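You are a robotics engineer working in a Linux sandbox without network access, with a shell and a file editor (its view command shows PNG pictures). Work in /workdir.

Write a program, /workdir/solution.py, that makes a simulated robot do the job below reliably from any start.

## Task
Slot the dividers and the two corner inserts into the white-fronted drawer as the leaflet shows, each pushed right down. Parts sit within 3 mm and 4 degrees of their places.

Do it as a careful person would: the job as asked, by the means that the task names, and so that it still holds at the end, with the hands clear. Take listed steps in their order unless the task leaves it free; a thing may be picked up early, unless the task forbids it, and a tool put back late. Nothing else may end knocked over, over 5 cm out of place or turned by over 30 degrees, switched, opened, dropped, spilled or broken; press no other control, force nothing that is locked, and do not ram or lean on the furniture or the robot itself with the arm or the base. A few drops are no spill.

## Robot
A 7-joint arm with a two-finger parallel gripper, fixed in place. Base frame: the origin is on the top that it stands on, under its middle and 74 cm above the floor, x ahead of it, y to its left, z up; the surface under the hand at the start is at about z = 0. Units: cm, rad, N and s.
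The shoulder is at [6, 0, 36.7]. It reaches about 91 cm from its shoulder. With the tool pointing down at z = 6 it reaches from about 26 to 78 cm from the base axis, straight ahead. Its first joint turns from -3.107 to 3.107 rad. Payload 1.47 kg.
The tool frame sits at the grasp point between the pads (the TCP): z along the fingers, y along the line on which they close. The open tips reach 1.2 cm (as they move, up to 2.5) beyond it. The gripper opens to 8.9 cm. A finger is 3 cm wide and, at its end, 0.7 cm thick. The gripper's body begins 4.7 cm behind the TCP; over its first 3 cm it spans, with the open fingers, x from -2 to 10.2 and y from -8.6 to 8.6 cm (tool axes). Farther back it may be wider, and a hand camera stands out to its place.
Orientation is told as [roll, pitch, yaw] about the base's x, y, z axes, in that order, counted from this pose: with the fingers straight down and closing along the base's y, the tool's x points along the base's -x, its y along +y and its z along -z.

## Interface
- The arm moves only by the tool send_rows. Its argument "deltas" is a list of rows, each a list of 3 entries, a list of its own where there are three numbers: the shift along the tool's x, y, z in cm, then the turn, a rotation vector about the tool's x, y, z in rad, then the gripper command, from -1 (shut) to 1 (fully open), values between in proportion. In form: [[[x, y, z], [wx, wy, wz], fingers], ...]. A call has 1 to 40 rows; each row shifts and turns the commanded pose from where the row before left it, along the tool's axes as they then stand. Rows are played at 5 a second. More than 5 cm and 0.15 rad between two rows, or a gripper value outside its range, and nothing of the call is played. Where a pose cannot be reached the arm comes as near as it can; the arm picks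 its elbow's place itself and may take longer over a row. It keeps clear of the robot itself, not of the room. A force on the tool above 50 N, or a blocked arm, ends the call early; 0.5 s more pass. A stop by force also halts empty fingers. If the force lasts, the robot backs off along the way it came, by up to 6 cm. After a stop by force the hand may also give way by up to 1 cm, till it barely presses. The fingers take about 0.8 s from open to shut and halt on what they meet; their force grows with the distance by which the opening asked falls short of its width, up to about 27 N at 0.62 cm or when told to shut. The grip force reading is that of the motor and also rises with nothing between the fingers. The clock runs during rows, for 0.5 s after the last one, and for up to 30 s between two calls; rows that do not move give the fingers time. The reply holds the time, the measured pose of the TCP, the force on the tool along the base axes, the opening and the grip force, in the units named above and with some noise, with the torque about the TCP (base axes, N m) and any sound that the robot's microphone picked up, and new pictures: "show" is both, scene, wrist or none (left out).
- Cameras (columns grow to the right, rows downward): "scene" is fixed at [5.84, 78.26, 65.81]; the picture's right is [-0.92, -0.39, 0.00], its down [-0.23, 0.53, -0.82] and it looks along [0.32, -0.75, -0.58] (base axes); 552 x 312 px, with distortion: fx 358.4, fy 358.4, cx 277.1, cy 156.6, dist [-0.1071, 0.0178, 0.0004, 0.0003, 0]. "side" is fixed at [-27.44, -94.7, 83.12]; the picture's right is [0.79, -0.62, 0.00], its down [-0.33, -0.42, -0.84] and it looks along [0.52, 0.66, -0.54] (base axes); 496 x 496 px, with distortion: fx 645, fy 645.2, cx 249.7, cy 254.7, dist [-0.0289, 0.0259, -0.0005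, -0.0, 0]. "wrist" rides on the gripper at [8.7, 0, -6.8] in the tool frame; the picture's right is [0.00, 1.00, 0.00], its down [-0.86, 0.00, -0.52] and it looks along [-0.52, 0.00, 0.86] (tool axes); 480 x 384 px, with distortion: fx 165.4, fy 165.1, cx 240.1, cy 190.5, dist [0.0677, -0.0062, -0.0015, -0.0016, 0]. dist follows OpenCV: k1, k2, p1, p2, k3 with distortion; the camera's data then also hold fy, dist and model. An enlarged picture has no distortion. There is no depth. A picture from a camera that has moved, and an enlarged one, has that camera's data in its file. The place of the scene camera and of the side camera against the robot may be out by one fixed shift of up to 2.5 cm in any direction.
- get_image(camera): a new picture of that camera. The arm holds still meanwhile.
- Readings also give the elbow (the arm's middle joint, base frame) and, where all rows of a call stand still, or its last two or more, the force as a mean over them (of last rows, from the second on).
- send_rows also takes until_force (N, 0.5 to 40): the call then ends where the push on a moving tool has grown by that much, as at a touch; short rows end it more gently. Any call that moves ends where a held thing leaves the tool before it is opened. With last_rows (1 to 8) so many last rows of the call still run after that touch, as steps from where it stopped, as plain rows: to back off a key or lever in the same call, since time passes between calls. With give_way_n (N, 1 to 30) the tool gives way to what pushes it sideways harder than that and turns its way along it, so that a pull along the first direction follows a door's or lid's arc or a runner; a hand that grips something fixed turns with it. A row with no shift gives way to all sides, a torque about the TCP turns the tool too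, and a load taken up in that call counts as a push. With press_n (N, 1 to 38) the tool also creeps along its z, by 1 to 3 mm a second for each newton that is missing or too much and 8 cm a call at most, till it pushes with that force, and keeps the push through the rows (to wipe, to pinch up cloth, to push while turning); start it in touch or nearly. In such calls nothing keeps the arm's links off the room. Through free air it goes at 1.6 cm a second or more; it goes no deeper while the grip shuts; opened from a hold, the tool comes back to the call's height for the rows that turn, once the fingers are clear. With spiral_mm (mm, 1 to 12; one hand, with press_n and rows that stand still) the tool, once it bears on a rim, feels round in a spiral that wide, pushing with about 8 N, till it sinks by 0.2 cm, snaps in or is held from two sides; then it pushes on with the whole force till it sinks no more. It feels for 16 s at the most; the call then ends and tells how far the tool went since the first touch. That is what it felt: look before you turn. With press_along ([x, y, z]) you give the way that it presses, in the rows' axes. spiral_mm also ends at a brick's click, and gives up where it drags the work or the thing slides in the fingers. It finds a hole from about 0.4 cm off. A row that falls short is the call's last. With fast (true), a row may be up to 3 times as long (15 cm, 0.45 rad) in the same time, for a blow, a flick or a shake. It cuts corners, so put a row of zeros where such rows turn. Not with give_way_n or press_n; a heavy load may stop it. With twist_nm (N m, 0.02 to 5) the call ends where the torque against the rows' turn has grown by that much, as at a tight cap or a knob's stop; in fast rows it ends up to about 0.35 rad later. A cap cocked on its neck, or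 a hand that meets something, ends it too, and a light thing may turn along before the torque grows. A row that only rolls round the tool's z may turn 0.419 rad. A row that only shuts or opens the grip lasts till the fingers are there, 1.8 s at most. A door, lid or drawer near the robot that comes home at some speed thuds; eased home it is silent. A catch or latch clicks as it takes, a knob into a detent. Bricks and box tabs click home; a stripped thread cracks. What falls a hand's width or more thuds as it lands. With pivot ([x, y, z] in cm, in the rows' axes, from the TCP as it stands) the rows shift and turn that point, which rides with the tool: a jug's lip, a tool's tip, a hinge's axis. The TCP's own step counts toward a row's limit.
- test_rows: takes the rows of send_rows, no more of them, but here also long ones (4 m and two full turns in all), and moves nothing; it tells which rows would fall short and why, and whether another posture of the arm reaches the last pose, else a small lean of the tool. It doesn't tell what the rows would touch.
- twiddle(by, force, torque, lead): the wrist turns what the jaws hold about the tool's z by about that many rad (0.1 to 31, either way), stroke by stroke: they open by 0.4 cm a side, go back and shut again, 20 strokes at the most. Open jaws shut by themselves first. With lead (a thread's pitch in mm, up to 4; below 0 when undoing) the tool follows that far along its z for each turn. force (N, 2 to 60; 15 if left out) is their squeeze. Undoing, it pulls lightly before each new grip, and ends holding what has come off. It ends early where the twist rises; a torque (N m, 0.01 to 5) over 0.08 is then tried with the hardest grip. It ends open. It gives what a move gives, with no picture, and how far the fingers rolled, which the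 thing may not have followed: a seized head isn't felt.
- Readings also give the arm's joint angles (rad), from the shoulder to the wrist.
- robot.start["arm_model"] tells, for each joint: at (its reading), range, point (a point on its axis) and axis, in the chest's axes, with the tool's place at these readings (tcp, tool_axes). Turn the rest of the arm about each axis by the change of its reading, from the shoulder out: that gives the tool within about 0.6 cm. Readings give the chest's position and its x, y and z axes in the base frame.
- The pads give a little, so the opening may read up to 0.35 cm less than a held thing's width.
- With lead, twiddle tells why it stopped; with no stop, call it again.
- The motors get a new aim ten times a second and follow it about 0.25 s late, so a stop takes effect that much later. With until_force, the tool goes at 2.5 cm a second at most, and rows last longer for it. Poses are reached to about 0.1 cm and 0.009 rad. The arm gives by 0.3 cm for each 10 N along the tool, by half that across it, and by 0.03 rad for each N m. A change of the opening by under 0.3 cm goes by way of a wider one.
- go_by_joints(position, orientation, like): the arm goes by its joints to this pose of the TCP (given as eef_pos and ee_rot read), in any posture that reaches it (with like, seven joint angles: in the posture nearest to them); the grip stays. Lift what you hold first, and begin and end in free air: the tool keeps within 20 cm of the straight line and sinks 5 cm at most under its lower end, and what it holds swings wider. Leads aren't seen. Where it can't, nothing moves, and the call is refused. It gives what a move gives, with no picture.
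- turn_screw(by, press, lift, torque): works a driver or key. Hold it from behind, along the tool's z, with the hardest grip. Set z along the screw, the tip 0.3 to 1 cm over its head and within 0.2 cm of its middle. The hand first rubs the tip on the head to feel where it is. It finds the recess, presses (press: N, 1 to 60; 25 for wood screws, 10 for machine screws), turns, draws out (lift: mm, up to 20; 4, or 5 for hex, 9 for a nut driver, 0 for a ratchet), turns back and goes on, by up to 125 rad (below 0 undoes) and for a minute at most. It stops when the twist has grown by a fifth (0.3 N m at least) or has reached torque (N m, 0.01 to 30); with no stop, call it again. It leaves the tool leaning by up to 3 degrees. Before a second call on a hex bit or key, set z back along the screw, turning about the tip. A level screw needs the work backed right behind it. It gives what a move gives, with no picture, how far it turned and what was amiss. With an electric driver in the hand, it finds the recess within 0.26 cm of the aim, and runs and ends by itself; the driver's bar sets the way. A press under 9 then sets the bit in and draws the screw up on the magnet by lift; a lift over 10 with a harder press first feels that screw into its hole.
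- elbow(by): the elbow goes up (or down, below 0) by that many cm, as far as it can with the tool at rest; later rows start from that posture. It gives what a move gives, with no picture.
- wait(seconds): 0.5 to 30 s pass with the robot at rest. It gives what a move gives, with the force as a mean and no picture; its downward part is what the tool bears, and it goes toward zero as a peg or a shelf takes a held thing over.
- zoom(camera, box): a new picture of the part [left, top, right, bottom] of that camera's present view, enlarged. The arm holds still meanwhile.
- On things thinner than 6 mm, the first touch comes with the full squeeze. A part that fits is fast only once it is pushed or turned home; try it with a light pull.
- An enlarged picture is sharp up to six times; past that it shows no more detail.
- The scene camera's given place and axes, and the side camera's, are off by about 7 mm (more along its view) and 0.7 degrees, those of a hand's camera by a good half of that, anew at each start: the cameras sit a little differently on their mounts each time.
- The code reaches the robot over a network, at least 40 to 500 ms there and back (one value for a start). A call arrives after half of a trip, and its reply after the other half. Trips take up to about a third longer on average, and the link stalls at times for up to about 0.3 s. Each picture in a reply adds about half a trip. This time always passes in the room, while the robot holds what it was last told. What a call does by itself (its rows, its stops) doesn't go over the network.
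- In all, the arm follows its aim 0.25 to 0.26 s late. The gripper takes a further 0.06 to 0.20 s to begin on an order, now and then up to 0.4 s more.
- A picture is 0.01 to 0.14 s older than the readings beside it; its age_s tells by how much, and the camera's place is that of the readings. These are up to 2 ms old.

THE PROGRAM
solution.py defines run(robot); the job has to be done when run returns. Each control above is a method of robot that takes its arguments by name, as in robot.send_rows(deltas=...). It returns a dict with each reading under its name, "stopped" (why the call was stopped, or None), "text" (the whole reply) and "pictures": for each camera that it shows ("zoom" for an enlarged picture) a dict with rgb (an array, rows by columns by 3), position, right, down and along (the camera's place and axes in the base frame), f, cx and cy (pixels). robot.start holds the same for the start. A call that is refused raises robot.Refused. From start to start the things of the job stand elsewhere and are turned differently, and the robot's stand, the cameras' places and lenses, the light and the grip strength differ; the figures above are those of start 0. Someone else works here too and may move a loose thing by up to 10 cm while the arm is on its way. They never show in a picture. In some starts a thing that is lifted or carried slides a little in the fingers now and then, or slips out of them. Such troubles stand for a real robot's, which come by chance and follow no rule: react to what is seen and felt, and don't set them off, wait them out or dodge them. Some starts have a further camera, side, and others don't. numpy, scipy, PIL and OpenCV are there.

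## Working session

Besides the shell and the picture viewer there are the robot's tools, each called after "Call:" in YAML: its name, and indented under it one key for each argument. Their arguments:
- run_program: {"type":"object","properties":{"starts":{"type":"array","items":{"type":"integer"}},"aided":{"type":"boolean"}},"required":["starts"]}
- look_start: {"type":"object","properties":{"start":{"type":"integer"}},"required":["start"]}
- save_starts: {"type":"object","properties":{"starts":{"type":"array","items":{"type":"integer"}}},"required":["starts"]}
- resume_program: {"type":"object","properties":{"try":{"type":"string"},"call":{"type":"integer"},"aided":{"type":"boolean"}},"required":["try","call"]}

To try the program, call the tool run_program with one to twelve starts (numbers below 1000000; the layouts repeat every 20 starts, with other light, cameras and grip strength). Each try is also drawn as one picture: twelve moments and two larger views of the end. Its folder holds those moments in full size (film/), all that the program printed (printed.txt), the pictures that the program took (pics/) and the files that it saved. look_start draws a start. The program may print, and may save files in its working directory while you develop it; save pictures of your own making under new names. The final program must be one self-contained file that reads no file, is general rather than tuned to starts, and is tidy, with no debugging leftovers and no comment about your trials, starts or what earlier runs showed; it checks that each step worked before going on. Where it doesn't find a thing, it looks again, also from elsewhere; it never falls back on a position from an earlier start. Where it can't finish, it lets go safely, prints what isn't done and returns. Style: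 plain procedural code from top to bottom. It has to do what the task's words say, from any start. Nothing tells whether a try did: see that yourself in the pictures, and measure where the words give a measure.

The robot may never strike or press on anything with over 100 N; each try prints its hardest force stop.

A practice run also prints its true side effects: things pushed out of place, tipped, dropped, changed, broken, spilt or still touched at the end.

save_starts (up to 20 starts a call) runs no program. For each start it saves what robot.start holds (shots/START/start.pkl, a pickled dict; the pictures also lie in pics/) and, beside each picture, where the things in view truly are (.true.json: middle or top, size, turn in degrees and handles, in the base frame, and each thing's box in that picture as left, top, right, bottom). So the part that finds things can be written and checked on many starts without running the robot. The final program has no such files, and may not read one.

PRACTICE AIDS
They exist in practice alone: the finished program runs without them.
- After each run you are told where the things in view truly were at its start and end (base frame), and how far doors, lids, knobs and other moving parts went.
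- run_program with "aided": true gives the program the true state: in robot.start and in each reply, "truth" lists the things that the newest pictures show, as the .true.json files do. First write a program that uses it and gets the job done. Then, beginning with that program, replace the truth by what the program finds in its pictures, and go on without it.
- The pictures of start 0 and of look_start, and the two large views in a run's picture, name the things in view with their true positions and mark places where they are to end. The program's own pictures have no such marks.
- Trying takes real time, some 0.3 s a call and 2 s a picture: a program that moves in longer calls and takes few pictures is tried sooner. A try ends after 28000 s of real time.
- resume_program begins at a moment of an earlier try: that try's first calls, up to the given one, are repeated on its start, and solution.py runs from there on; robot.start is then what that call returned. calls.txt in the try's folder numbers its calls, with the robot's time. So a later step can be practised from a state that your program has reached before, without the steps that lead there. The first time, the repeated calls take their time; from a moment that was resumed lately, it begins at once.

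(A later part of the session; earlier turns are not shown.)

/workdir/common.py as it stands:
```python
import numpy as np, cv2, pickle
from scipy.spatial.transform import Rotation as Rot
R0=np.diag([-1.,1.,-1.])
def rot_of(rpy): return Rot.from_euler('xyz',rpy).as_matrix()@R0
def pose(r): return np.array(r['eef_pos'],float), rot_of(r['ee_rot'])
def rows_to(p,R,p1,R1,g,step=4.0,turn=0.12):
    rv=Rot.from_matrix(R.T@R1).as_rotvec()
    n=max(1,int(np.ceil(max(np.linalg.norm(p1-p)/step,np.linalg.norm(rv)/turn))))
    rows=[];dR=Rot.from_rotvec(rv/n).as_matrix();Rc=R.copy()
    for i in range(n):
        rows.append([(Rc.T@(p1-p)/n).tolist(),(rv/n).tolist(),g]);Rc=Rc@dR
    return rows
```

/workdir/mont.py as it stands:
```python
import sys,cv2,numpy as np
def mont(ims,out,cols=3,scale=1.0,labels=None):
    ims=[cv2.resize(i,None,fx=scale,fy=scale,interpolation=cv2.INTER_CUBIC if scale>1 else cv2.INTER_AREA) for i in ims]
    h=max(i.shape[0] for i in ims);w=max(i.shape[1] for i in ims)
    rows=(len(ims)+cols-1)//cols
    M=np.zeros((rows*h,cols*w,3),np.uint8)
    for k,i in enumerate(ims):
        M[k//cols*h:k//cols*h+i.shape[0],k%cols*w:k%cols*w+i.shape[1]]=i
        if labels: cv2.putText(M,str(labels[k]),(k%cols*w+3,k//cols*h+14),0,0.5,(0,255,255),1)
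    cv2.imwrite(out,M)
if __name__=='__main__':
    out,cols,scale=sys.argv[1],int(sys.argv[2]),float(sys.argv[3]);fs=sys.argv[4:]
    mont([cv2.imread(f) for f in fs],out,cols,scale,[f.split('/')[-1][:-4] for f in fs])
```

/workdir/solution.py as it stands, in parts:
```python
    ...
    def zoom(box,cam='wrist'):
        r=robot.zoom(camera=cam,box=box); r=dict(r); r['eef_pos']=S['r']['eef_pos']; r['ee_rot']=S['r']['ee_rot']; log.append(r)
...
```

View /workdir/v/a.png

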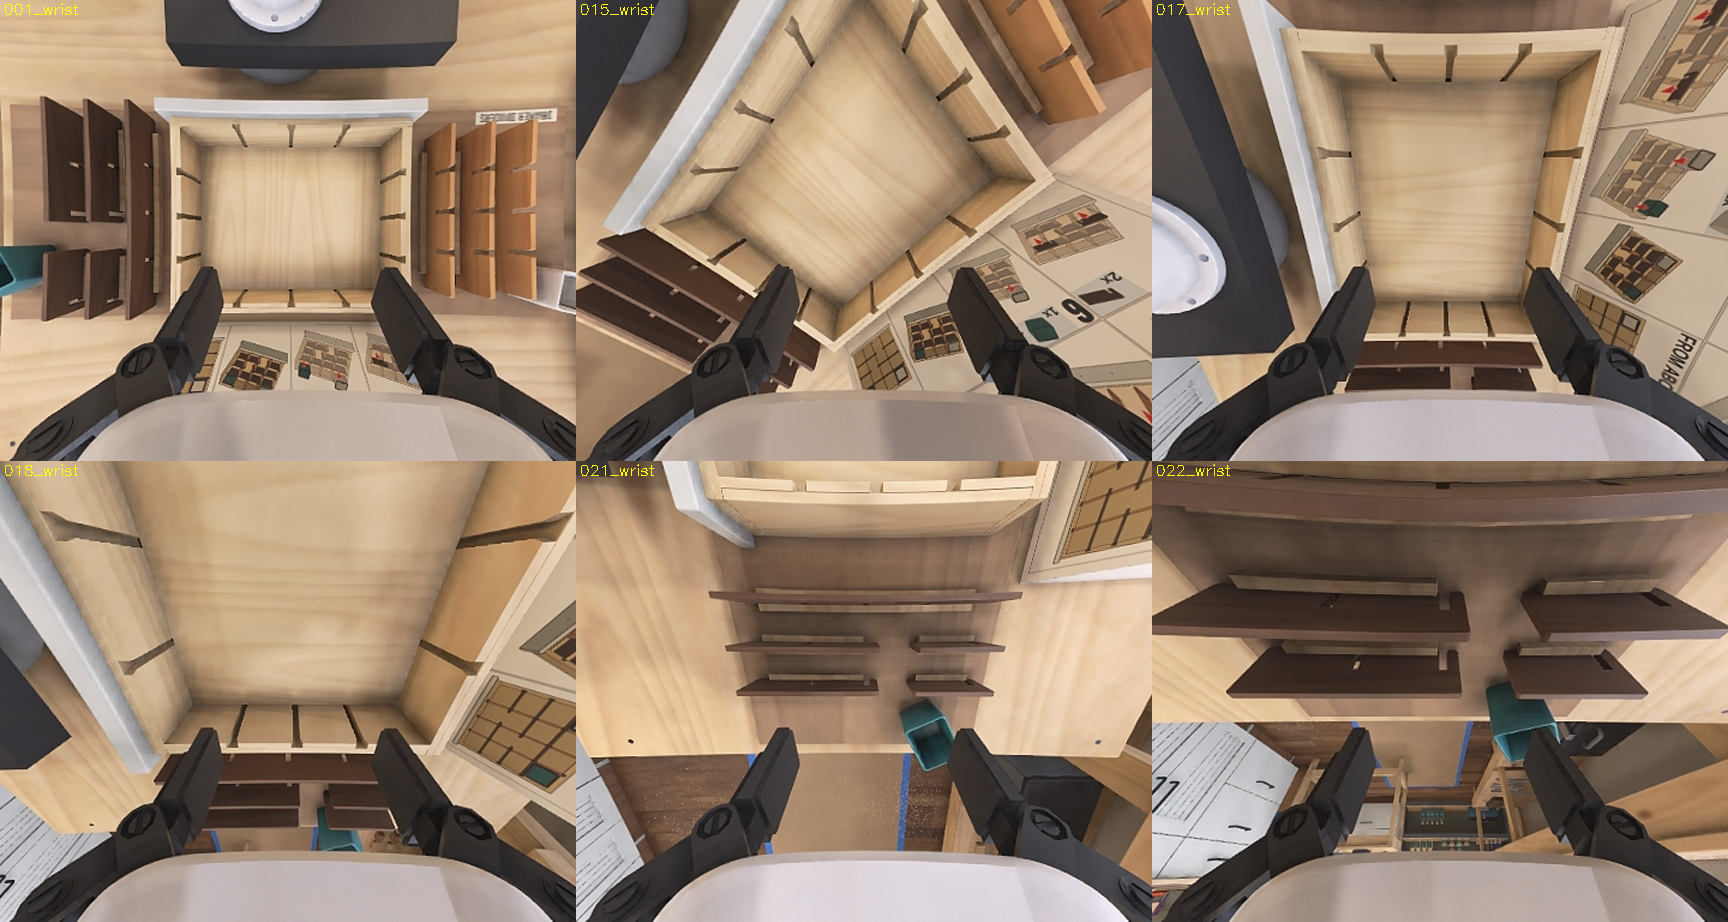

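```bash
cd /workdir; cat > fitlib.py <<'EOF'
from common import *
from scipy.optimize import least_squares
from scipy.ndimage import map_coordinates
from mont import mont
np.set_printoptions(precision=3,suppress=True,linewidth=170)
def view_of(pic):
    A=np.array([pic['right'],pic['down'],pic['along']],float).T
    u,_,vt=np.linalg.svd(A)
    return dict(img=pic['rgb'],p=np.array(pic['position'],float),R=u@vt,f=pic['f'],fy=pic.get('fy',pic['f']),cx=pic['cx'],cy=pic['cy'],dist=np.array(pic.get('dist',[0]*5),float))
def cam_pose(v,he):
    return v['p']+v['R']@he[:3], v['R']@Rot.from_rotvec(he[3:6]).as_matrix()
def project(v,P,he):
    p,R=cam_pose(v,he);Q=(P-p)@R;z=np.maximum(Q[:,2],1e-3);x=Q[:,0]/z;y=Q[:,1]/z
    k1,k2,p1,p2,k3=v['dist'];r2=np.minimum(x*x+y*y,5);s=1+k1*r2+k2*r2*r2
    xd=x*s+2*p1*x*y+p2*(r2+2*x*x);yd=y*s+p1*(r2+2*y*y)+2*p2*x*y
    return np.c_[v['f']*xd+v['cx'],v['fy']*yd+v['cy']],Q[:,2]
def hidden(eye,P,boxes,eps=0.05):
    h=np.zeros(len(P),bool);D=P-eye;L=np.linalg.norm(D,axis=1);D=np.where(np.abs(D)<1e-9,1e-9,D)
    for lo,hi in boxes:
        t1=(np.array(lo)+eps-eye)/D;t2=(np.array(hi)-eps-eye)/D
        a=np.minimum(t1,t2).max(1);b=np.maximum(t1,t2).min(1)
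        h|=(a<b)&(a<1)&(b>0)
    return h
def overlay(v,segs,he,scale=3,col=(0,255,0),img=None):
    im=cv2.resize(np.ascontiguousarray(v['img'][:,:,::-1]),None,fx=scale,fy=scale,interpolation=cv2.INTER_CUBIC) if img is None else img
    for a,b in segs:
        P=np.linspace(a,b,max(2,int(np.linalg.norm(np.array(a)-b)*2)));uv,z=project(v,P,he)
        for u,zz in zip(uv,z):
            if zz>1 and np.abs(u).max()<2000: cv2.circle(im,tuple(np.round(((u+0.5)*scale-0.5)*16).astype(int)),12,col,-1,cv2.LINE_AA,4)
    return im
EOF
cat > t1.py <<'EOF'
from fitlib import *
log=pickle.load(open('runs/003_start0/survey.pkl','rb'))
V=[]
for r in log:
    pic=list(r['pictures'].values())[0];v=view_of(pic);v['tp'],v['tR']=pose(r);v['zoom']='zoom' in r['pictures'];V.append(v)
    print(len(V)-1,v['zoom'],v['tR'].T@(v['p']-v['tp']),Rot.from_matrix(v['tR'].T@v['R']).as_rotvec(),v['f'],v['cx'],v['cy'])
pickle.dump(V,open('V3.pkl','wb'))
def segs(x0=34.2,y0=2,a=12.1,b=15.1,gx=6.1,gy=7.6,zt=8.2,zf=1.7):
    S=[]
    for s in (-1,1):
        for k in (-1,0,1):
            S.append(([x0+s*a,y0+k*gy,zf],[x0+s*a,y0+k*gy,zt]));S.append(([x0+k*gx,y0+s*b,zf],[x0+k*gx,y0+s*b,zt]))
        for z in (zf,zt):
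            S.append(([x0+s*a,y0-b,z],[x0+s*a,y0+b,z]));S.append(([x0-a,y0+s*b,z],[x0+a,y0+s*b,z]))
    return S
mont([overlay(V[i],segs(),np.zeros(6),2) for i in (0,1,14,15)],'v/a.png',2)
EOF
python t1.py
```

```text
0 False [ 8.68   0.006 -6.815] [-0.426 -0.427  1.528] 165.4 240.1 190.5
1 True [ 8.689  0.006 -6.81 ] [-0.426 -0.427  1.528] 340.0 239.3 258.2
2 False [ 8.689 -0.026 -6.816] [-0.426 -0.426  1.528] 165.4 240.1 190.5
3 False [ 8.684 -0.023 -6.818] [-0.426 -0.426  1.528] 165.4 240.1 190.5
4 False [ 8.728  0.052 -6.809] [-0.425 -0.428  1.529] 165.4 240.1 190.5
5 True [ 8.674  0.035 -6.85 ] [-0.421 -0.425  1.53 ] 996.3 240.1 302.4
6 False [ 8.663  0.008 -6.821] [-0.424 -0.427  1.53 ] 165.4 240.1 190.5
7 True [ 8.668 -0.005 -6.82 ] [-0.425 -0.427  1.53 ] 996.3 240.1 362.1
8 True [ 8.668 -0.005 -6.82 ] [-0.425 -0.427  1.53 ] 503.3 239.6 270.0
9 False [ 8.665  0.007 -6.847] [-0.425 -0.426  1.529] 165.4 240.1 190.5
10 True [ 8.689  0.041 -6.842] [-0.425 -0.426  1.528] 503.3 239.6 270.0
11 False [ 8.654 -0.004 -6.809] [-0.426 -0.426  1.528] 165.4 240.1 190.5
12 False [ 8.657  0.002 -6.834] [-0.427 -0.427  1.529] 165.4 240.1 190.5
13 False [ 8.64  -0.014 -6.843] [-0.427 -0.426  1.529] 165.4 240.1 190.5
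14 False [ 8.65  -0.012 -6.81 ] [-0.426 -0.426  1.53 ] 165.4 240.1 190.5
15 True [ 8.67  -0.012 -6.82 ] [-0.426 -0.426  1.529] 996.3 240.1 362.1
16 False [ 8.634  0.024 -6.848] [-0.427 -0.425  1.529] 165.4 240.1 190.5
17 False [ 8.604  0.017 -6.817] [-0.425 -0.426  1.531] 165.4 240.1 190.5
18 False [ 8.716 -0.011 -6.817] [-0.427 -0.427  1.528] 165.4 240.1 190.5
19 True [ 8.711 -0.011 -6.808] [-0.427 -0.427  1.528] 340.0 239.3 258.2
20 False [ 8.723 -0.009 -6.813] [-0.427 -0.426  1.53 ] 165.4 240.1 190.5
21 True [ 8.723 -0.039 -6.812] [-0.427 -0.426  1.53 ] 340.0 239.3 258.2
22 False [ 8.674 -0.03  -6.807] [-0.428 -0.425  1.529] 165.4 240.1 190.5
23 True [ 8.664 -0.02  -6.817] [-0.427 -0.426  1.529] 996.3 240.1 362.1
24 False [ 8.664 -0.02  -6.833] [-0.427 -0.427  1.529] 165.4 240.1 190.5
25 False [ 8.672  0.    -6.821] [-0.426 -0.425  1.53 ] 165.4 240.1 190.5
26 False [ 8.654 -0.006 -6.837] [-0.427 -0.426  1.529] 165.4 240.1 190.5
27 True [ 8.644 -0.006 -6.837] [-0.427 -0.426  1.529] 995.1 240.1 63.2
```

View /workdir/v/a.png

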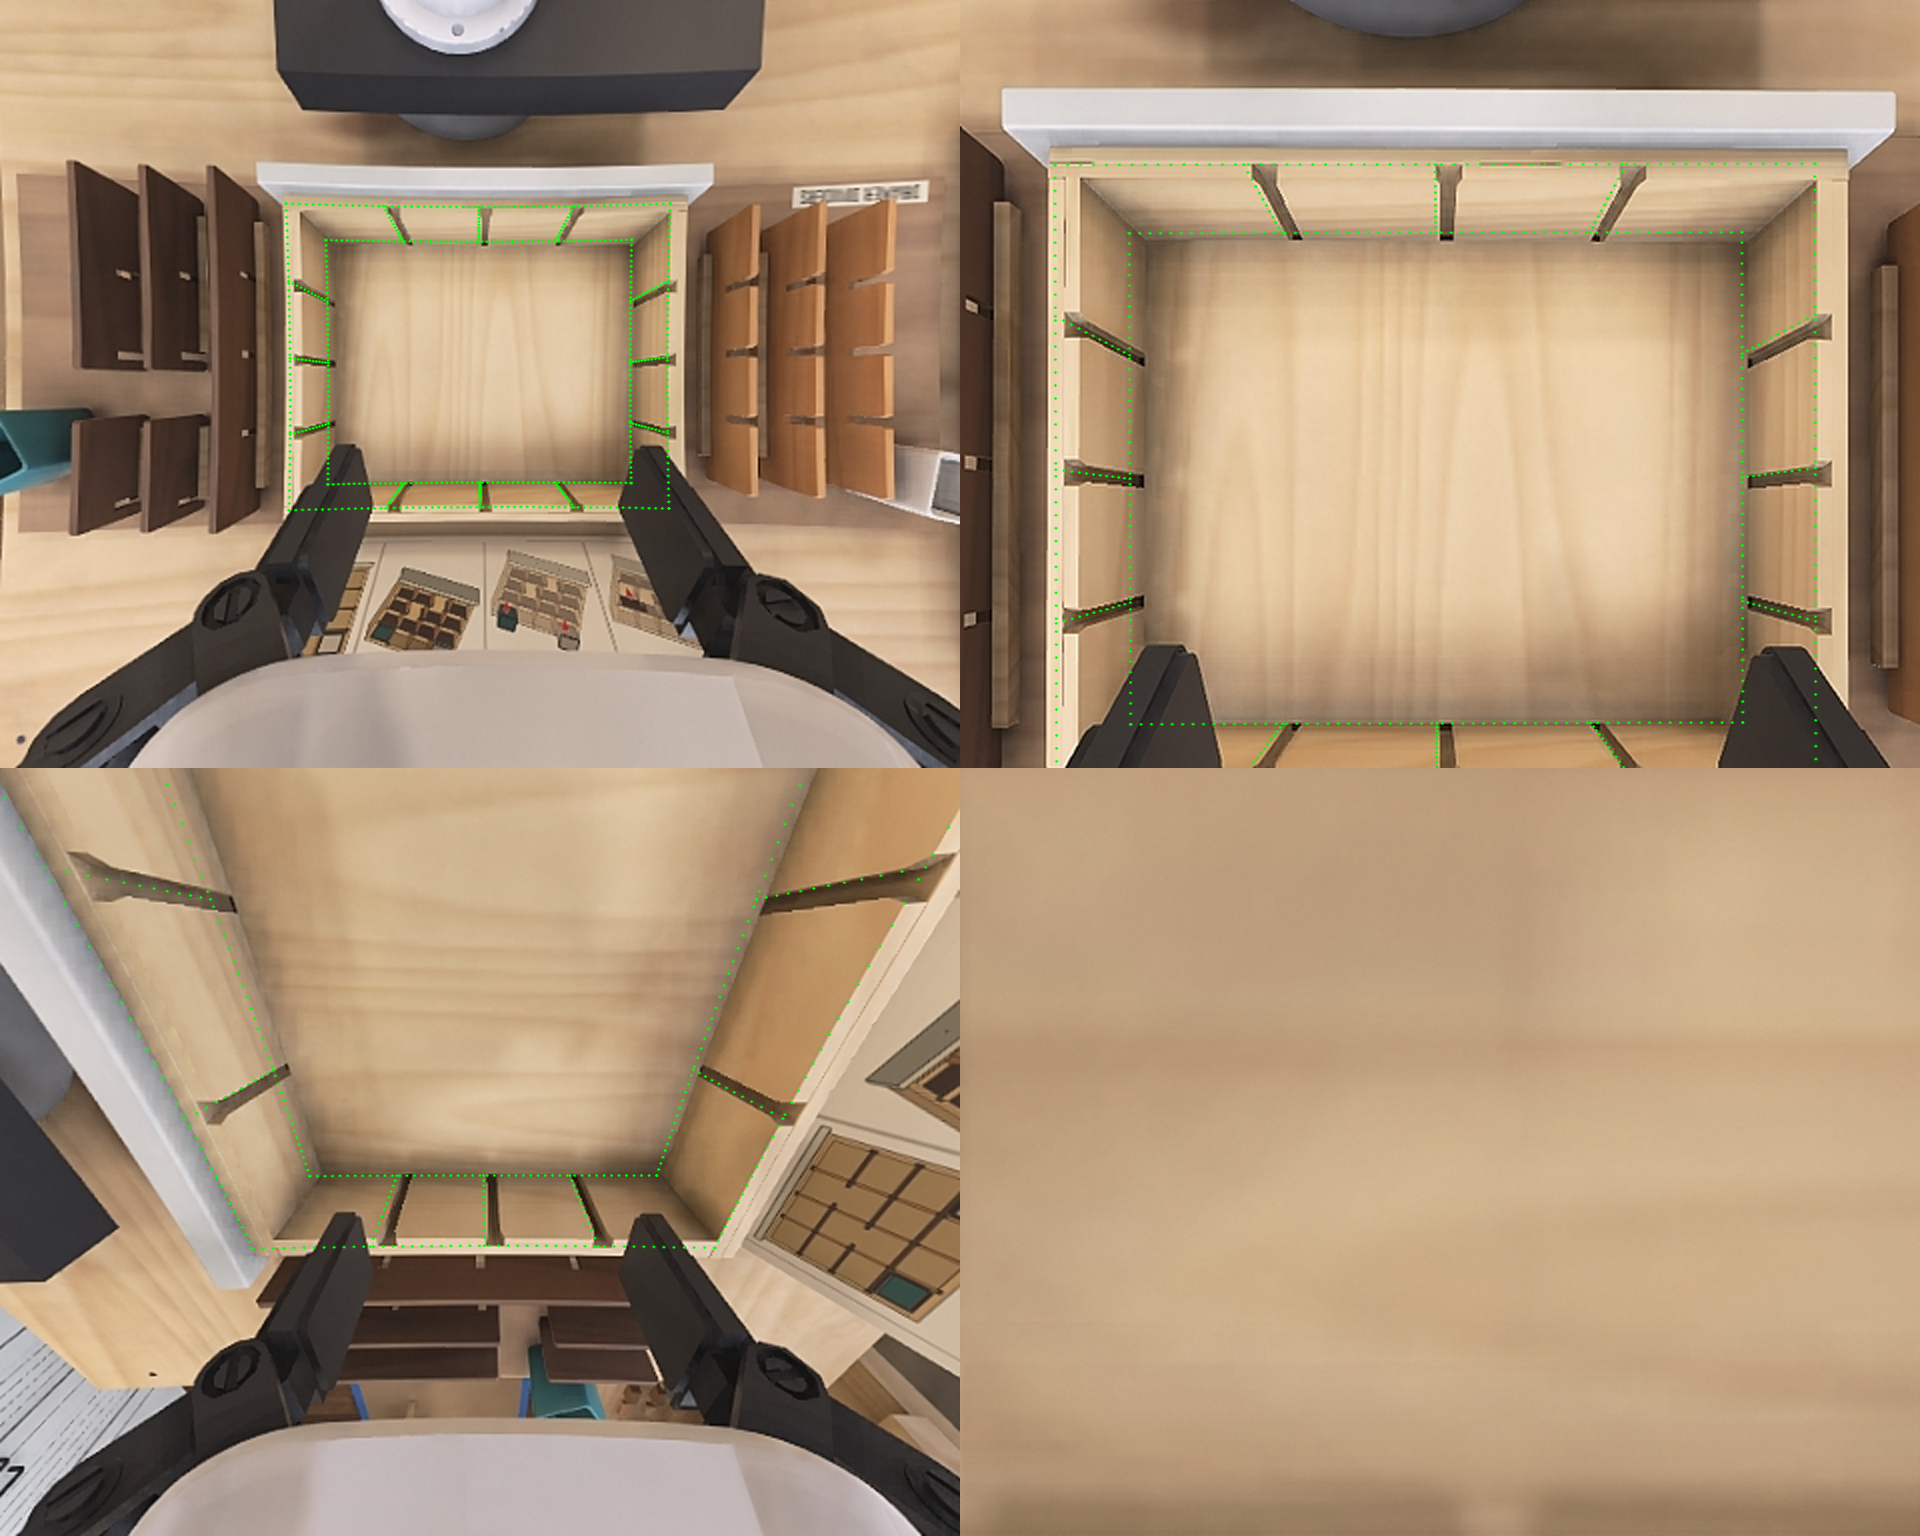

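```bash
cd /workdir; cat >> fitlib.py <<'EOF'
def gray(v):
    if 'g' not in v: v['g']=np.log(v['img'].astype(np.float32).mean(2)+12)
    return v['g']
def hand_boxes(opening=8.9):
    h=opening/2
    return [([-1.9,h-0.3,-6],[1.9,h+3.5,2.6 if opening<6 else 1.6]),([-1.9,-h-3.5,-6],[1.9,-h+0.3,2.6 if opening<6 else 1.6]),([-3,-9,-12],[4.2,9,-3.9])]
def measure(v,P,T,pol,he,w,boxes,lin=False):
    """P points,T tangents,pol: 3D direction toward brighter side (or 0)"""
    eye,Rc=cam_pose(v,he);uv,z=project(v,P,he);uv2,_=project(v,P+0.01*T,he)
    t=uv2-uv;tl=np.linalg.norm(t,axis=1);t/=tl[:,None]+1e-12;n=np.c_[-t[:,1],t[:,0]]
    H,W=v['img'].shape[:2]
    ok=(z>1)&(uv[:,0]>w+3)&(uv[:,0]<W-w-4)&(uv[:,1]>w+3)&(uv[:,1]<H-w-4)&~hidden(eye,P,boxes)&(tl*z/v['f']>0.003)
    if 'tp' in v: ok&=~hidden((eye-v['tp'])@v['tR'],(P-v['tp'])@v['tR'],hand_boxes(v.get('open',8.9)))
    sg=np.sign(((project(v,P+0.01*pol,he)[0]-uv)*n).sum(1))
    s=np.arange(-w-1,w+1.01,0.25)
    G=v['img'].astype(np.float32).mean(2)
    prof=0
    for k in (-1,0,1):
        xy=uv[:,None]+s[None,:,None]*n[:,None]+k*t[:,None]
        prof=prof+map_coordinates(G,[xy[...,1],xy[...,0]],order=1,mode='nearest')/3
    from scipy.ndimage import gaussian_filter1d
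    g=gaussian_filter1d(prof,2.5,axis=1,order=1)*4
    g=np.where(sg[:,None]==0,np.abs(g),g*sg[:,None])[:,3:-3];s=s[3:-3]
    k=np.argmax(g,1);ok&=(k>0)&(k<len(s)-1);k=np.clip(k,1,len(s)-2);i=np.arange(len(P))
    a,b,c=g[i,k-1],g[i,k],g[i,k+1];d=s[k]+0.25*0.5*(a-c)/np.minimum(a-2*b+c,-1e-9)
    ok&=b>3
    return ok,uv+d[:,None]*n,n,b
EOF
cat > t2.py <<'EOF'
from fitlib import *
V=pickle.load(open('V3.pkl','rb'))
V=[V[i] for i in (0,1,2,3,4,6,9,11,12,13,14,16,18,19,20,21,22)]
names='x0 y0 yaw a b gx gy zt zf gw t fz fx0 fx1 fw'.split()
x=np.array([34.3,2,0,12,15,6.1,7.6,8.2,1.7,0.7,1.2,9.1,13.2,15,17.5, -0.3,0.0,0,0,0,0.])
def model(x):
    x0,y0,yaw,a,b,gx,gy,zt,zf,gw,t,fz,fx0,fx1,fw=x[:15];P=[];T=[];N=[];L=[]
    def add(p,q,n,pol,l):
        p=np.array(p,float);q=np.array(q,float)
        P.append(np.linspace(p,q,n));T.append(np.tile((q-p)/np.linalg.norm(q-p),(n,1)));N.append(np.tile(pol,(n,1)));L.extend([l]*n)
    for s in (-1,1):
        for k in (-1,0,1):
            for e in (-1,1):
                add([s*a,k*gy+e*gw/2,2.5],[s*a,k*gy+e*gw/2,6.3],8,[0,e,0],0)
                add([k*gx+e*gw/2,s*b,2.5],[k*gx+e*gw/2,s*b,6.3],8,[e,0,0],1)
        for c in (-1.5,-.5,.5,1.5):
            add([s*a,c*gy-2.3,zt],[s*a,c*gy+2.3,zt],5,[0,0,0],2);add([c*gx-1.8,s*b,zt],[c*gx+1.8,s*b,zt],5,[0,0,0],3)
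            add([s*a,c*gy-2.3,zf],[s*a,c*gy+2.3,zf],5,[0,0,0],4);add([c*gx-1.8,s*b,zf],[c*gx+1.8,s*b,zf],5,[0,0,0],5)
        add([-a+1,s*(b+t),zt],[a,s*(b+t),zt],20,[0,-s,0],6)
        add([-fx1+0.4,s*fw,fz],[-fx0-0.4,s*fw,fz],4,[0,-s,0],7)
    add([-fx1,-16,fz],[-fx1,16,fz],30,[0,0,0],8);add([-fx0,-16,fz],[-fx0,16,fz],30,[-1,0,0],9)
    add([a+t,-14,zt],[a+t,14,zt],20,[0,0,0],10)
    R=Rot.from_euler('z',yaw).as_matrix();o=np.array([x0,y0,0])
    boxes=[(o+[-a-t,-b-t,0],o+[-a,b+t,zt]),(o+[a,-b-t,0],o+[a+t,b+t,zt]),(o+[-a,-b-t,0],o+[a,-b,zt]),(o+[-a,b,0],o+[a,b+t,zt]),(o+[-fx1,-fw,0],o+[-fx0,fw,fz])]
    return np.vstack(P)@R.T+o,np.vstack(T)@R.T,np.vstack(N)@R.T,np.array(L),boxes
for it,wcm in enumerate([0.8,0.6,0.4,0.3,0.2,0.2]):
    P,T,N,L,B=model(x);obs=[]
    for v in V:
        w=max(2,round(wcm*v['f']/22))
        ok,uv,n,b=measure(v,P,T,N,x[15:],w,B)
        if it<2: ok&=(L<2)|(L==6)
        obs.append((ok,uv[ok],n[ok]))
    xs=x.copy()
    def res(x):
        P=model(x)[0]
        return np.concatenate([((project(v,P[ok],x[15:])[0]-uv)*n).sum(1) for v,(ok,uv,n) in zip(V,obs)]+[(x-xs)*0.3])
    s=least_squares(res,x,loss='cauchy',f_scale=1.0 if it<3 else 0.4);x=s.x
    print(len(s.fun),np.median(np.abs(s.fun)),{k:round(float(a),3) for k,a in zip(names,x)},x[15:])
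P,T,N,L,B=model(x)
for v,(ok,uv,n) in zip(V,obs):
    r=((project(v,P[ok],x[15:])[0]-uv)*n).sum(1);print(v['zoom'],ok.sum(),[f'{np.median(np.abs(r[L[ok]==l])):.2f}' if (L[ok]==l).any() else ' -  ' for l in range(11)])
np.save('x3.npy',x)
EOF
time python t2.py
```

```text
2355 0.13788023915772163 {'x0': 34.307, 'y0': 1.995, 'yaw': 0.0, 'a': 12.004, 'b': 14.979, 'gx': 5.981, 'gy': 7.499, 'zt': 7.96, 'zf': 1.7, 'gw': 0.656, 't': 1.302, 'fz': 9.1, 'fx0': 13.2, 'fx1': 15.0, 'fw': 17.5} [-0.567  0.16  -0.356  0.006  0.002 -0.004]
2338 0.1309116557399545 {'x0': 34.304, 'y0': 1.996, 'yaw': 0.0, 'a': 12.008, 'b': 14.983, 'gx': 5.984, 'gy': 7.504, 'zt': 7.957, 'zf': 1.7, 'gw': 0.656, 't': 1.303, 'fz': 9.1, 'fx0': 13.2, 'fx1': 15.0, 'fw': 17.5} [-0.55   0.177 -0.361  0.007  0.002 -0.004]
4481 0.19987498204963275 {'x0': 34.299, 'y0': 1.997, 'yaw': 0.001, 'a': 12.029, 'b': 14.999, 'gx': 5.989, 'gy': 7.513, 'zt': 7.932, 'zf': 1.732, 'gw': 0.657, 't': 1.284, 'fz': 9.053, 'fx0': 13.279, 'fx1': 14.943, 'fw': 17.476} [-0.55   0.109 -0.343  0.005  0.002 -0.005]
4503 0.18378876244210013 {'x0': 34.301, 'y0': 1.997, 'yaw': 0.001, 'a': 12.02, 'b': 14.997, 'gx': 5.989, 'gy': 7.508, 'zt': 7.93, 'zf': 1.687, 'gw': 0.659, 't': 1.285, 'fz': 9.06, 'fx0': 13.275, 'fx1': 14.939, 'fw': 17.467} [-0.552  0.114 -0.34   0.005  0.002 -0.005]
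4501 0.18232758758961642 {'x0': 34.3, 'y0': 1.997, 'yaw': 0.001, 'a': 12.021, 'b': 14.997, 'gx': 5.989, 'gy': 7.508, 'zt': 7.93, 'zf': 1.681, 'gw': 0.659, 't': 1.286, 'fz': 9.062, 'fx0': 13.274, 'fx1': 14.938, 'fw': 17.465} [-0.552  0.115 -0.34   0.005  0.002 -0.005]
4498 0.18179999263362773 {'x0': 34.3, 'y0': 1.997, 'yaw': 0.001, 'a': 12.021, 'b': 14.997, 'gx': 5.989, 'gy': 7.508, 'zt': 7.93, 'zf': 1.681, 'gw': 0.659, 't': 1.286, 'fz': 9.062, 'fx0': 13.274, 'fx1': 14.938, 'fw': 17.465} [-0.552  0.115 -0.34   0.005  0.002 -0.005]
False 398 ['0.16', '0.15', '0.18', '0.05', '1.00', '1.71', '0.02', '0.09', '0.09', '0.09', '0.25']
True 376 ['0.12', '0.16', '1.21', '0.21', '0.65', '1.34', '0.05', '0.20', '0.18', '0.12', ' -  ']
False 365 ['0.11', '0.12', '0.21', '0.08', '0.94', '1.39', '0.09', '0.07', '0.13', '0.30', ' -  ']
False 373 ['0.15', '0.11', '0.10', '0.31', '0.50', '1.19', '0.27', '0.13', '0.16', '0.34', '0.27']
False 354 ['0.53', '0.23', '0.16', '1.23', '0.93', '1.02', '1.29', ' -  ', '0.37', '0.29', '0.14']
False 351 ['0.11', '0.12', '0.06', '0.13', '0.84', '1.25', '0.26', ' -  ', '0.11', '0.11', '0.04']
False 340 ['0.84', '0.29', '0.36', '1.93', '0.45', '0.99', '2.00', ' -  ', '0.16', '0.13', '0.25']
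False 403 ['0.12', '0.11', '0.45', '0.07', '0.25', '0.72', '0.12', '0.10', ' -  ', '0.11', '0.18']
False 362 ['0.10', '0.14', '0.05', '0.17', '0.44', '1.16', '0.09', '0.39', '0.19', '0.21', '0.06']
False 313 ['0.07', '0.13', '0.11', '0.09', '0.41', '0.70', '0.20', ' -  ', '0.18', '0.11', '0.05']
False 217 ['0.12', '0.11', '0.09', '0.20', '0.21', '0.32', '0.16', ' -  ', '0.15', '0.40', '0.20']
False 46 [' -  ', ' -  ', ' -  ', '0.15', ' -  ', ' -  ', '0.42', '0.64', '0.06', '0.06', ' -  ']
False 135 ['0.10', ' -  ', '0.23', '0.16', '1.22', ' -  ', '0.05', '0.05', '0.36', '0.57', ' -  ']
True 37 [' -  ', ' -  ', '0.32', '0.55', '0.05', ' -  ', '0.22', '0.14', ' -  ', '0.04', ' -  ']
False 154 ['0.11', ' -  ', '0.26', '0.22', '1.03', ' -  ', '0.08', '0.34', '0.38', '0.30', ' -  ']
True 40 [' -  ', ' -  ', '0.72', '0.02', '0.39', ' -  ', '0.18', '0.14', ' -  ', '0.34', ' -  ']
False 213 ['0.12', '0.14', '0.08', '0.21', '0.54', '0.46', '0.09', ' -  ', ' -  ', ' -  ', '0.05']
real	0m6.977s
user	0m10.714s
sys	0m0.092s
```

```bash
cd /workdir; cat common.py > solution.py; cat >> solution.py <<'EOF'
def run(robot):
    np.set_printoptions(precision=4,suppress=True,linewidth=170)
    S={'r':robot.start}
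    log=[]
    Z=[0,0,0]
    def rep(tag,r):
        S['r']=r; print(tag,r['time'],r['eef_pos'],r['ee_rot'],r['joint angles'],r['opening'],r['stopped']); log.append(dict(r))
    def go(p,rpy,g=1,show=None):
        p0,R=pose(S['r'])
        kw={'show':show} if show else {}
        rep(f'go {p} {rpy}',robot.send_rows(deltas=rows_to(p0,R,np.array(p,float),rot_of(rpy),g)+[[Z,Z,g]]*2,**kw))
    def zoom_at(P,half,cam='wrist'):
        pic=[l['pictures'][cam] for l in [robot.start]+log if cam in l['pictures']][-1]
        q=np.array([pic['right'],pic['down'],pic['along']])@(np.array(P)-pic['position'])
        u=pic['f']*q[0]/q[2]+pic['cx'];v=pic['f']*q[1]/q[2]+pic['cy'];h=pic['f']*half/q[2]
        r=robot.zoom(camera=cam,box=[int(u-h),int(v-h*.8),int(u+h),int(v+h*.8)]); r=dict(r); r['eef_pos']=S['r']['eef_pos']; r['ee_rot']=S['r']['ee_rot']; log.append(r)
    pi=np.pi
    r=robot.go_by_joints(position=[34,2,26],orientation=[0,0,pi],like=[0,-0.6,0,2.8,0,0.9,0]);rep('gbj',r);print(r['text'])
    for i in range(3): rep('zero',robot.send_rows(deltas=[[Z,Z,1]]))
    for i in range(2): rep('wait',robot.wait(seconds=1))
    for i in range(5): rep('x+.05',robot.send_rows(deltas=[[[0.05,0,0],Z,1]]))
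    for i in range(5): rep('rz+.002',robot.send_rows(deltas=[[Z,[0,0,0.002],1]]))
    for i in range(5): rep('z+.5',robot.send_rows(deltas=[[[0,0,0.5],Z,1]]))
    for i in range(4): rep('z+.5 until',robot.send_rows(deltas=[[[0,0,0.5],Z,1]],until_force=5))
    for i in range(3): rep('y+4',robot.send_rows(deltas=[[[0,4,0],Z,1]]))
    for i in range(3): rep('y-4',robot.send_rows(deltas=[[[0,-4,0],Z,1]]))
    go([28,2,12],[0,0,pi],g=-0.4,show='wrist')
    go([29,5,13],[0,0,pi],g=-0.4,show='wrist')
    zoom_at([22.3,2,7],3)
    go([33,2,14],[0,0,pi],g=-0.4,show='wrist')
    zoom_at([46.3,2,7],3) if False else None
    go([38,2,14],[0,0.3,pi],g=-0.4,show='wrist')
    zoom_at([46.3,2,7.9],2)
    go([34,2,20],[0,0,pi],g=-0.4,show='wrist')
    zoom_at([34,2,22],9,'side');zoom_at([34,2,22],9,'scene')
    go([34,2,20],[0,0,pi*0.75],g=-0.86,show='wrist')
    zoom_at([34,2,22],9,'side');zoom_at([34,2,22],9,'scene')
    go([34,36,16],[0,0,pi/2],g=-0.4,show='wrist')
    zoom_at([33.5,35.2,4.5],4)
    go([36,38,18],[0,0,pi],g=-0.4,show='wrist')
    zoom_at([44.9,40.7,6],6)
    go([36,-20,20],[0,0,pi],g=-0.4,show='wrist')
    go([32,-36,14],[0,-0.2,pi*1.5],g=-0.4,show='wrist') if False else None
    go([30,-36,16],[0,0,pi/2],g=-0.4,show='wrist')
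    zoom_at([30,-31.2,3.5],7)
    zoom_at([30,-31.2,3.5],10,'side')
    zoom_at([44,-31.2,3.5],7,'side')
    zoom_at([33.5,35.2,3.5],8,'scene')
    pickle.dump(log,open('survey.pkl','wb'))
EOF
```

```text
(no output)
```

Call:
run_program:
  starts: [0]
  aided: true

```text
start 0: the program ran to its end; ended at 78 s after 53 calls; force stops 0; side effects: none; picture: runs/004_start0/film.png
truly, at the start (base frame, cm): lengthwise divider middle [33.5, 24.8, 3.7], turned 0.0 degrees; lengthwise divider middle [33.5, 30.0, 3.7], turned 0.0 degrees; lengthwise divider middle [33.5, 35.2, 3.7], turned 0.0 degrees; long cross divider middle [33.5, -20.8, 3.7], turned 0.0 degrees; medium cross divider middle [26.7, -26.0, 3.7], turned 0.0 degrees; medium cross divider middle [26.7, -31.2, 3.7], turned 0.0 degrees; short cross divider middle [44.0, -26.0, 3.7], turned 0.0 degrees; short cross divider middle [44.0, -31.2, 3.7], turned 0.0 degrees; corner insert middle [44.9, 40.7, 4.0], turned -102.0 degrees; corner insert middle [42.2, -37.8, 4.0], turned 118.0 degrees; maple drawer box middle [33.4, 2.0, 5.0], turned -90.0 degrees; drawer leaflet middle [61.8, 2.0, 13.3], turned -90.0 degrees; drawer job board middle [33.5, 2.0, 1.0], turned -90.0 degrees
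truly, at the end (base frame, cm): lengthwise divider middle [33.5, 24.8, 3.7], turned 0.0 degrees; lengthwise divider middle [33.5, 30.0, 3.7], turned 0.0 degrees; lengthwise divider middle [33.5, 35.2, 3.7], turned 0.0 degrees; long cross divider middle [33.5, -20.8, 3.7], turned 0.0 degrees; medium cross divider middle [26.7, -26.0, 3.7], turned 0.0 degrees; medium cross divider middle [26.7, -31.2, 3.7], turned 0.0 degrees; short cross divider middle [44.0, -26.0, 3.7], turned 0.0 degrees; short cross divider middle [44.0, -31.2, 3.7], turned 0.0 degrees; corner insert middle [44.9, 40.7, 4.0], turned -102.0 degrees; corner insert middle [42.2, -37.8, 4.0], turned 118.0 degrees; maple drawer box middle [33.4, 2.0, 5.0], turned -90.0 degrees; drawer job board middle [33.5, 2.0, 1.0], turned -90.0 degrees
04, -0.002, 3.136] [0.042, -0.503, 0.028, 2.826, 0.023, 0.82, 0.056] 8.86 None
z+.5 until 31.9 [34.25, 1.95, 22.04] [-0.004, -0.002, 3.136] [0.042, -0.494, 0.026, 2.834, 0.023, 0.801, 0.056] 8.86 None
z+.5 until 33.1 [34.28, 2.03, 21.47] [-0.004, -0.002, 3.136] [0.044, -0.475, 0.03, 2.84, 0.023, 0.778, 0.058] 8.86 None
y+4 34.3 [34.3, -2.02, 21.48] [-0.007, 0.0, 3.136] [-0.026, -0.476, -0.056, 2.84, -0.026, 0.778, -0.051] 8.86 None
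y+4 35.4 [34.21, -6.08, 21.5] [-0.007, 0.0, 3.136] [-0.093, -0.457, -0.134, 2.824, -0.075, 0.775, -0.152] 8.86 None
y+4 36.6 [34.13, -10.04, 21.47] [-0.007, -0.002, 3.136] [-0.148, -0.419, -0.211, 2.791, -0.115, 0.766, -0.253] 8.86 None
y-4 37.8 [34.13, -6.04, 21.52] [0.0, 0.0, 3.136] [-0.094, -0.463, -0.127, 2.827, -0.08, 0.775, -0.147] 8.86 None
y-4 38.9 [34.21, -1.93, 21.44] [0.0, 0.0, 3.136] [-0.026, -0.48, -0.045, 2.843, -0.03, 0.777, -0.04] 8.86 None
y-4 40.2 [34.27, 2.0, 21.42] [0.0, 0.0, 3.135] [0.04, -0.476, 0.031, 2.843, 0.021, 0.777, 0.061] 8.86 None
go [28, 2, 12] [0, 0, 3.141592653589793] 42.2 [27.96, 1.96, 12.14] [-0.002, 0.0, -3.142] [0.065, -0.347, 0.04, 3.122, 0.044, 0.367, 0.059] 2.7 None
go [29, 5, 13] [0, 0, 3.141592653589793] 44.0 [29.06, 5.1, 12.98] [0.002, 0.002, 3.14] [0.14, -0.333, 0.11, 3.07, 0.086, 0.403, 0.166] 2.7 None
go [33, 2, 14] [0, 0, 3.141592653589793] 46.6 [32.98, 1.92, 14.0] [0.002, 0.002, 3.14] [0.042, -0.25, 0.035, 2.951, 0.017, 0.438, 0.061] 2.7 None
go [38, 2, 14] [0, 0.3, 3.141592653589793] 48.8 [38.01, 2.05, 13.85] [-0.001, 0.297, 3.14] [-0.087, -0.129, 0.145, 3.016, -0.08, -0.042, 0.141] 2.7 None
go [34, 2, 20] [0, 0, 3.141592653589793] 51.6 [33.92, 1.99, 20.05] [-0.003, -0.004, 3.14] [0.075, -0.449, -0.007, 2.869, 0.0, 0.724, 0.072] 2.7 None
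go [34, 2, 20] [0, 0, 2.356194490192345] 55.9 [34.04, 1.93, 20.03] [0.0, 0.0, 2.363] [-0.065, -0.449, 0.15, 2.868, 0.098, 0.721, 0.775] 0.61 None
go [34, 36, 16] [0, 0, 1.5707963267948966] 60.7 [34.06, 36.12, 15.85] [-0.002, 0.004, 1.571] [0.25, 0.3, 0.66, 2.278, -0.311, 0.648, 2.709] 2.67 None
go [36, 38, 18] [0, 0, 3.141592653589793] 65.7 [36.13, 37.84, 18.08] [-0.003, 0.002, 3.14] [0.035, 0.403, 0.892, 2.159, -0.454, 0.768, 1.222] 2.67 None
go [36, -20, 20] [0, 0, 3.141592653589793] 70.9 [35.85, -20.11, 19.9] [0.0, -0.002, 3.14] [-0.805, -0.15, 0.216, 2.611, 0.049, 0.677, -0.628] 2.67 None
go [30, -36, 16] [0, 0, 1.5707963267948966] 75.3 [30.06, -35.9, 15.93] [-0.004, -0.004, 1.576] [-0.974, 0.168, -0.009, 2.382, 0.01, 0.593, 0.576] 2.67 None
```

```bash
cd /workdir; head -38 runs/004_start0/printed.txt | cut -c1-130; python mont.py v/a.png 4 1.0 runs/004_start0/pics/*zoom.png
```

```text
gbj 3.8 [33.95, 1.96, 25.98] [-0.003, 0.0, -3.14] [0.044, -0.595, 0.024, 2.775, 0.021, 0.962, 0.051] 8.86 None
time: 3.8
eef_pos: [33.95, 1.96, 25.98]
ee_rot: [-0.003, 0.0, -3.14]
force: [0.3, -0.2, 0.4]
wrist_torque: [0.03, 0.04, 0.0]
opening: 8.86
finger_force: 0.1
joint angles: [0.044, -0.595, 0.024, 2.775, 0.021, 0.962, 0.051]
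elbow: [-6.02, -0.44, 63.96]
chest position: [-0.0, -0.0, 36.71]
chest axes: [[1.0, 0.0, 0.0], [0.0, 1.0, 0.0], [0.0, 0.0, 1.0]]
zero 4.9 [33.98, 1.96, 26.01] [-0.003, 0.0, -3.138] [0.044, -0.595, 0.024, 2.773, 0.021, 0.962, 0.049] 8.86 None
zero 6.0 [33.98, 1.96, 26.01] [-0.003, 0.0, -3.138] [0.044, -0.595, 0.024, 2.775, 0.021, 0.962, 0.049] 8.86 None
zero 7.2 [33.98, 1.96, 26.01] [-0.003, 0.0, -3.138] [0.044, -0.595, 0.024, 2.775, 0.021, 0.962, 0.049] 8.86 None
wait 9.2 [33.98, 1.96, 26.01] [-0.003, 0.0, -3.138] [0.044, -0.595, 0.024, 2.775, 0.021, 0.962, 0.049] 8.86 None
wait 11.1 [33.98, 1.96, 26.01] [-0.003, 0.0, -3.138] [0.044, -0.595, 0.024, 2.775, 0.021, 0.962, 0.049] 8.86 None
x+.05 12.3 [34.07, 2.01, 25.99] [-0.003, 0.0, -3.138] [0.045, -0.59, 0.024, 2.772, 0.021, 0.96, 0.051] 8.86 None
x+.05 13.4 [34.12, 2.02, 25.98] [-0.003, 0.0, -3.138] [0.045, -0.588, 0.024, 2.77, 0.021, 0.96, 0.051] 8.86 None
x+.05 14.6 [34.11, 2.02, 25.97] [-0.003, 0.0, -3.138] [0.045, -0.588, 0.024, 2.77, 0.021, 0.96, 0.051] 8.86 None
x+.05 15.7 [34.17, 1.93, 25.97] [-0.003, 0.0, -3.138] [0.044, -0.586, 0.023, 2.77, 0.019, 0.958, 0.047] 8.86 None
x+.05 16.9 [34.27, 1.97, 25.99] [-0.003, 0.0, -3.138] [0.044, -0.583, 0.024, 2.766, 0.019, 0.956, 0.049] 8.86 None
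rz+.002 18.0 [34.27, 1.97, 25.99] [-0.003, 0.0, -3.138] [0.044, -0.583, 0.024, 2.766, 0.019, 0.956, 0.049] 8.86 None
rz+.002 19.1 [34.27, 1.97, 25.98] [-0.004, 0.0, 3.136] [0.042, -0.583, 0.026, 2.766, 0.021, 0.956, 0.058] 8.86 None
rz+.002 20.3 [34.27, 1.97, 25.98] [-0.004, 0.0, 3.136] [0.042, -0.583, 0.026, 2.766, 0.021, 0.956, 0.056] 8.86 None
rz+.002 21.5 [34.27, 1.97, 25.98] [-0.004, 0.0, 3.136] [0.042, -0.583, 0.026, 2.766, 0.021, 0.956, 0.056] 8.86 None
rz+.002 22.6 [34.27, 1.97, 25.98] [-0.004, 0.0, 3.136] [0.042, -0.583, 0.026, 2.766, 0.021, 0.956, 0.056] 8.86 None
z+.5 23.8 [34.3, 1.99, 25.45] [-0.004, -0.002, 3.136] [0.042, -0.571, 0.026, 2.775, 0.021, 0.937, 0.056] 8.86 None
z+.5 25.0 [34.24, 2.0, 24.99] [-0.004, -0.002, 3.136] [0.042, -0.562, 0.026, 2.786, 0.021, 0.922, 0.056] 8.86 None
z+.5 26.1 [34.29, 1.98, 24.54] [-0.004, 0.0, 3.136] [0.042, -0.552, 0.026, 2.793, 0.021, 0.901, 0.056] 8.86 None
z+.5 27.3 [34.3, 1.97, 23.98] [-0.004, -0.002, 3.136] [0.042, -0.539, 0.026, 2.801, 0.023, 0.88, 0.056] 8.86 None
z+.5 28.4 [34.26, 1.97, 23.54] [-0.004, -0.002, 3.136] [0.042, -0.531, 0.026, 2.81, 0.023, 0.864, 0.056] 8.86 None
z+.5 until 29.6 [34.31, 1.98, 23.04] [-0.004, 0.0, 3.136] [0.042, -0.517, 0.026, 2.817, 0.023, 0.841, 0.056] 8.86 None
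z+.5 until 30.8 [34.28, 1.97, 22.49] [-0.004, -0.002, 3.136] [0.042, -0.503, 0.028, 2.826, 0.023, 0.82, 0.056] 8.86 None
z+.5 until 31.9 [34.25, 1.95, 22.04] [-0.004, -0.002, 3.136] [0.042, -0.494, 0.026, 2.834, 0.023, 0.801, 0.056] 8.86 None
z+.5 until 33.1 [34.28, 2.03, 21.47] [-0.004, -0.002, 3.136] [0.044, -0.475, 0.03, 2.84, 0.023, 0.778, 0.058] 8.86 None
y+4 34.3 [34.3, -2.02, 21.48] [-0.007, 0.0, 3.136] [-0.026, -0.476, -0.056, 2.84, -0.026, 0.778, -0.051] 8.86 None
y+4 35.4 [34.21, -6.08, 21.5] [-0.007, 0.0, 3.136] [-0.093, -0.457, -0.134, 2.824, -0.075, 0.775, -0.152] 8.86 None
```

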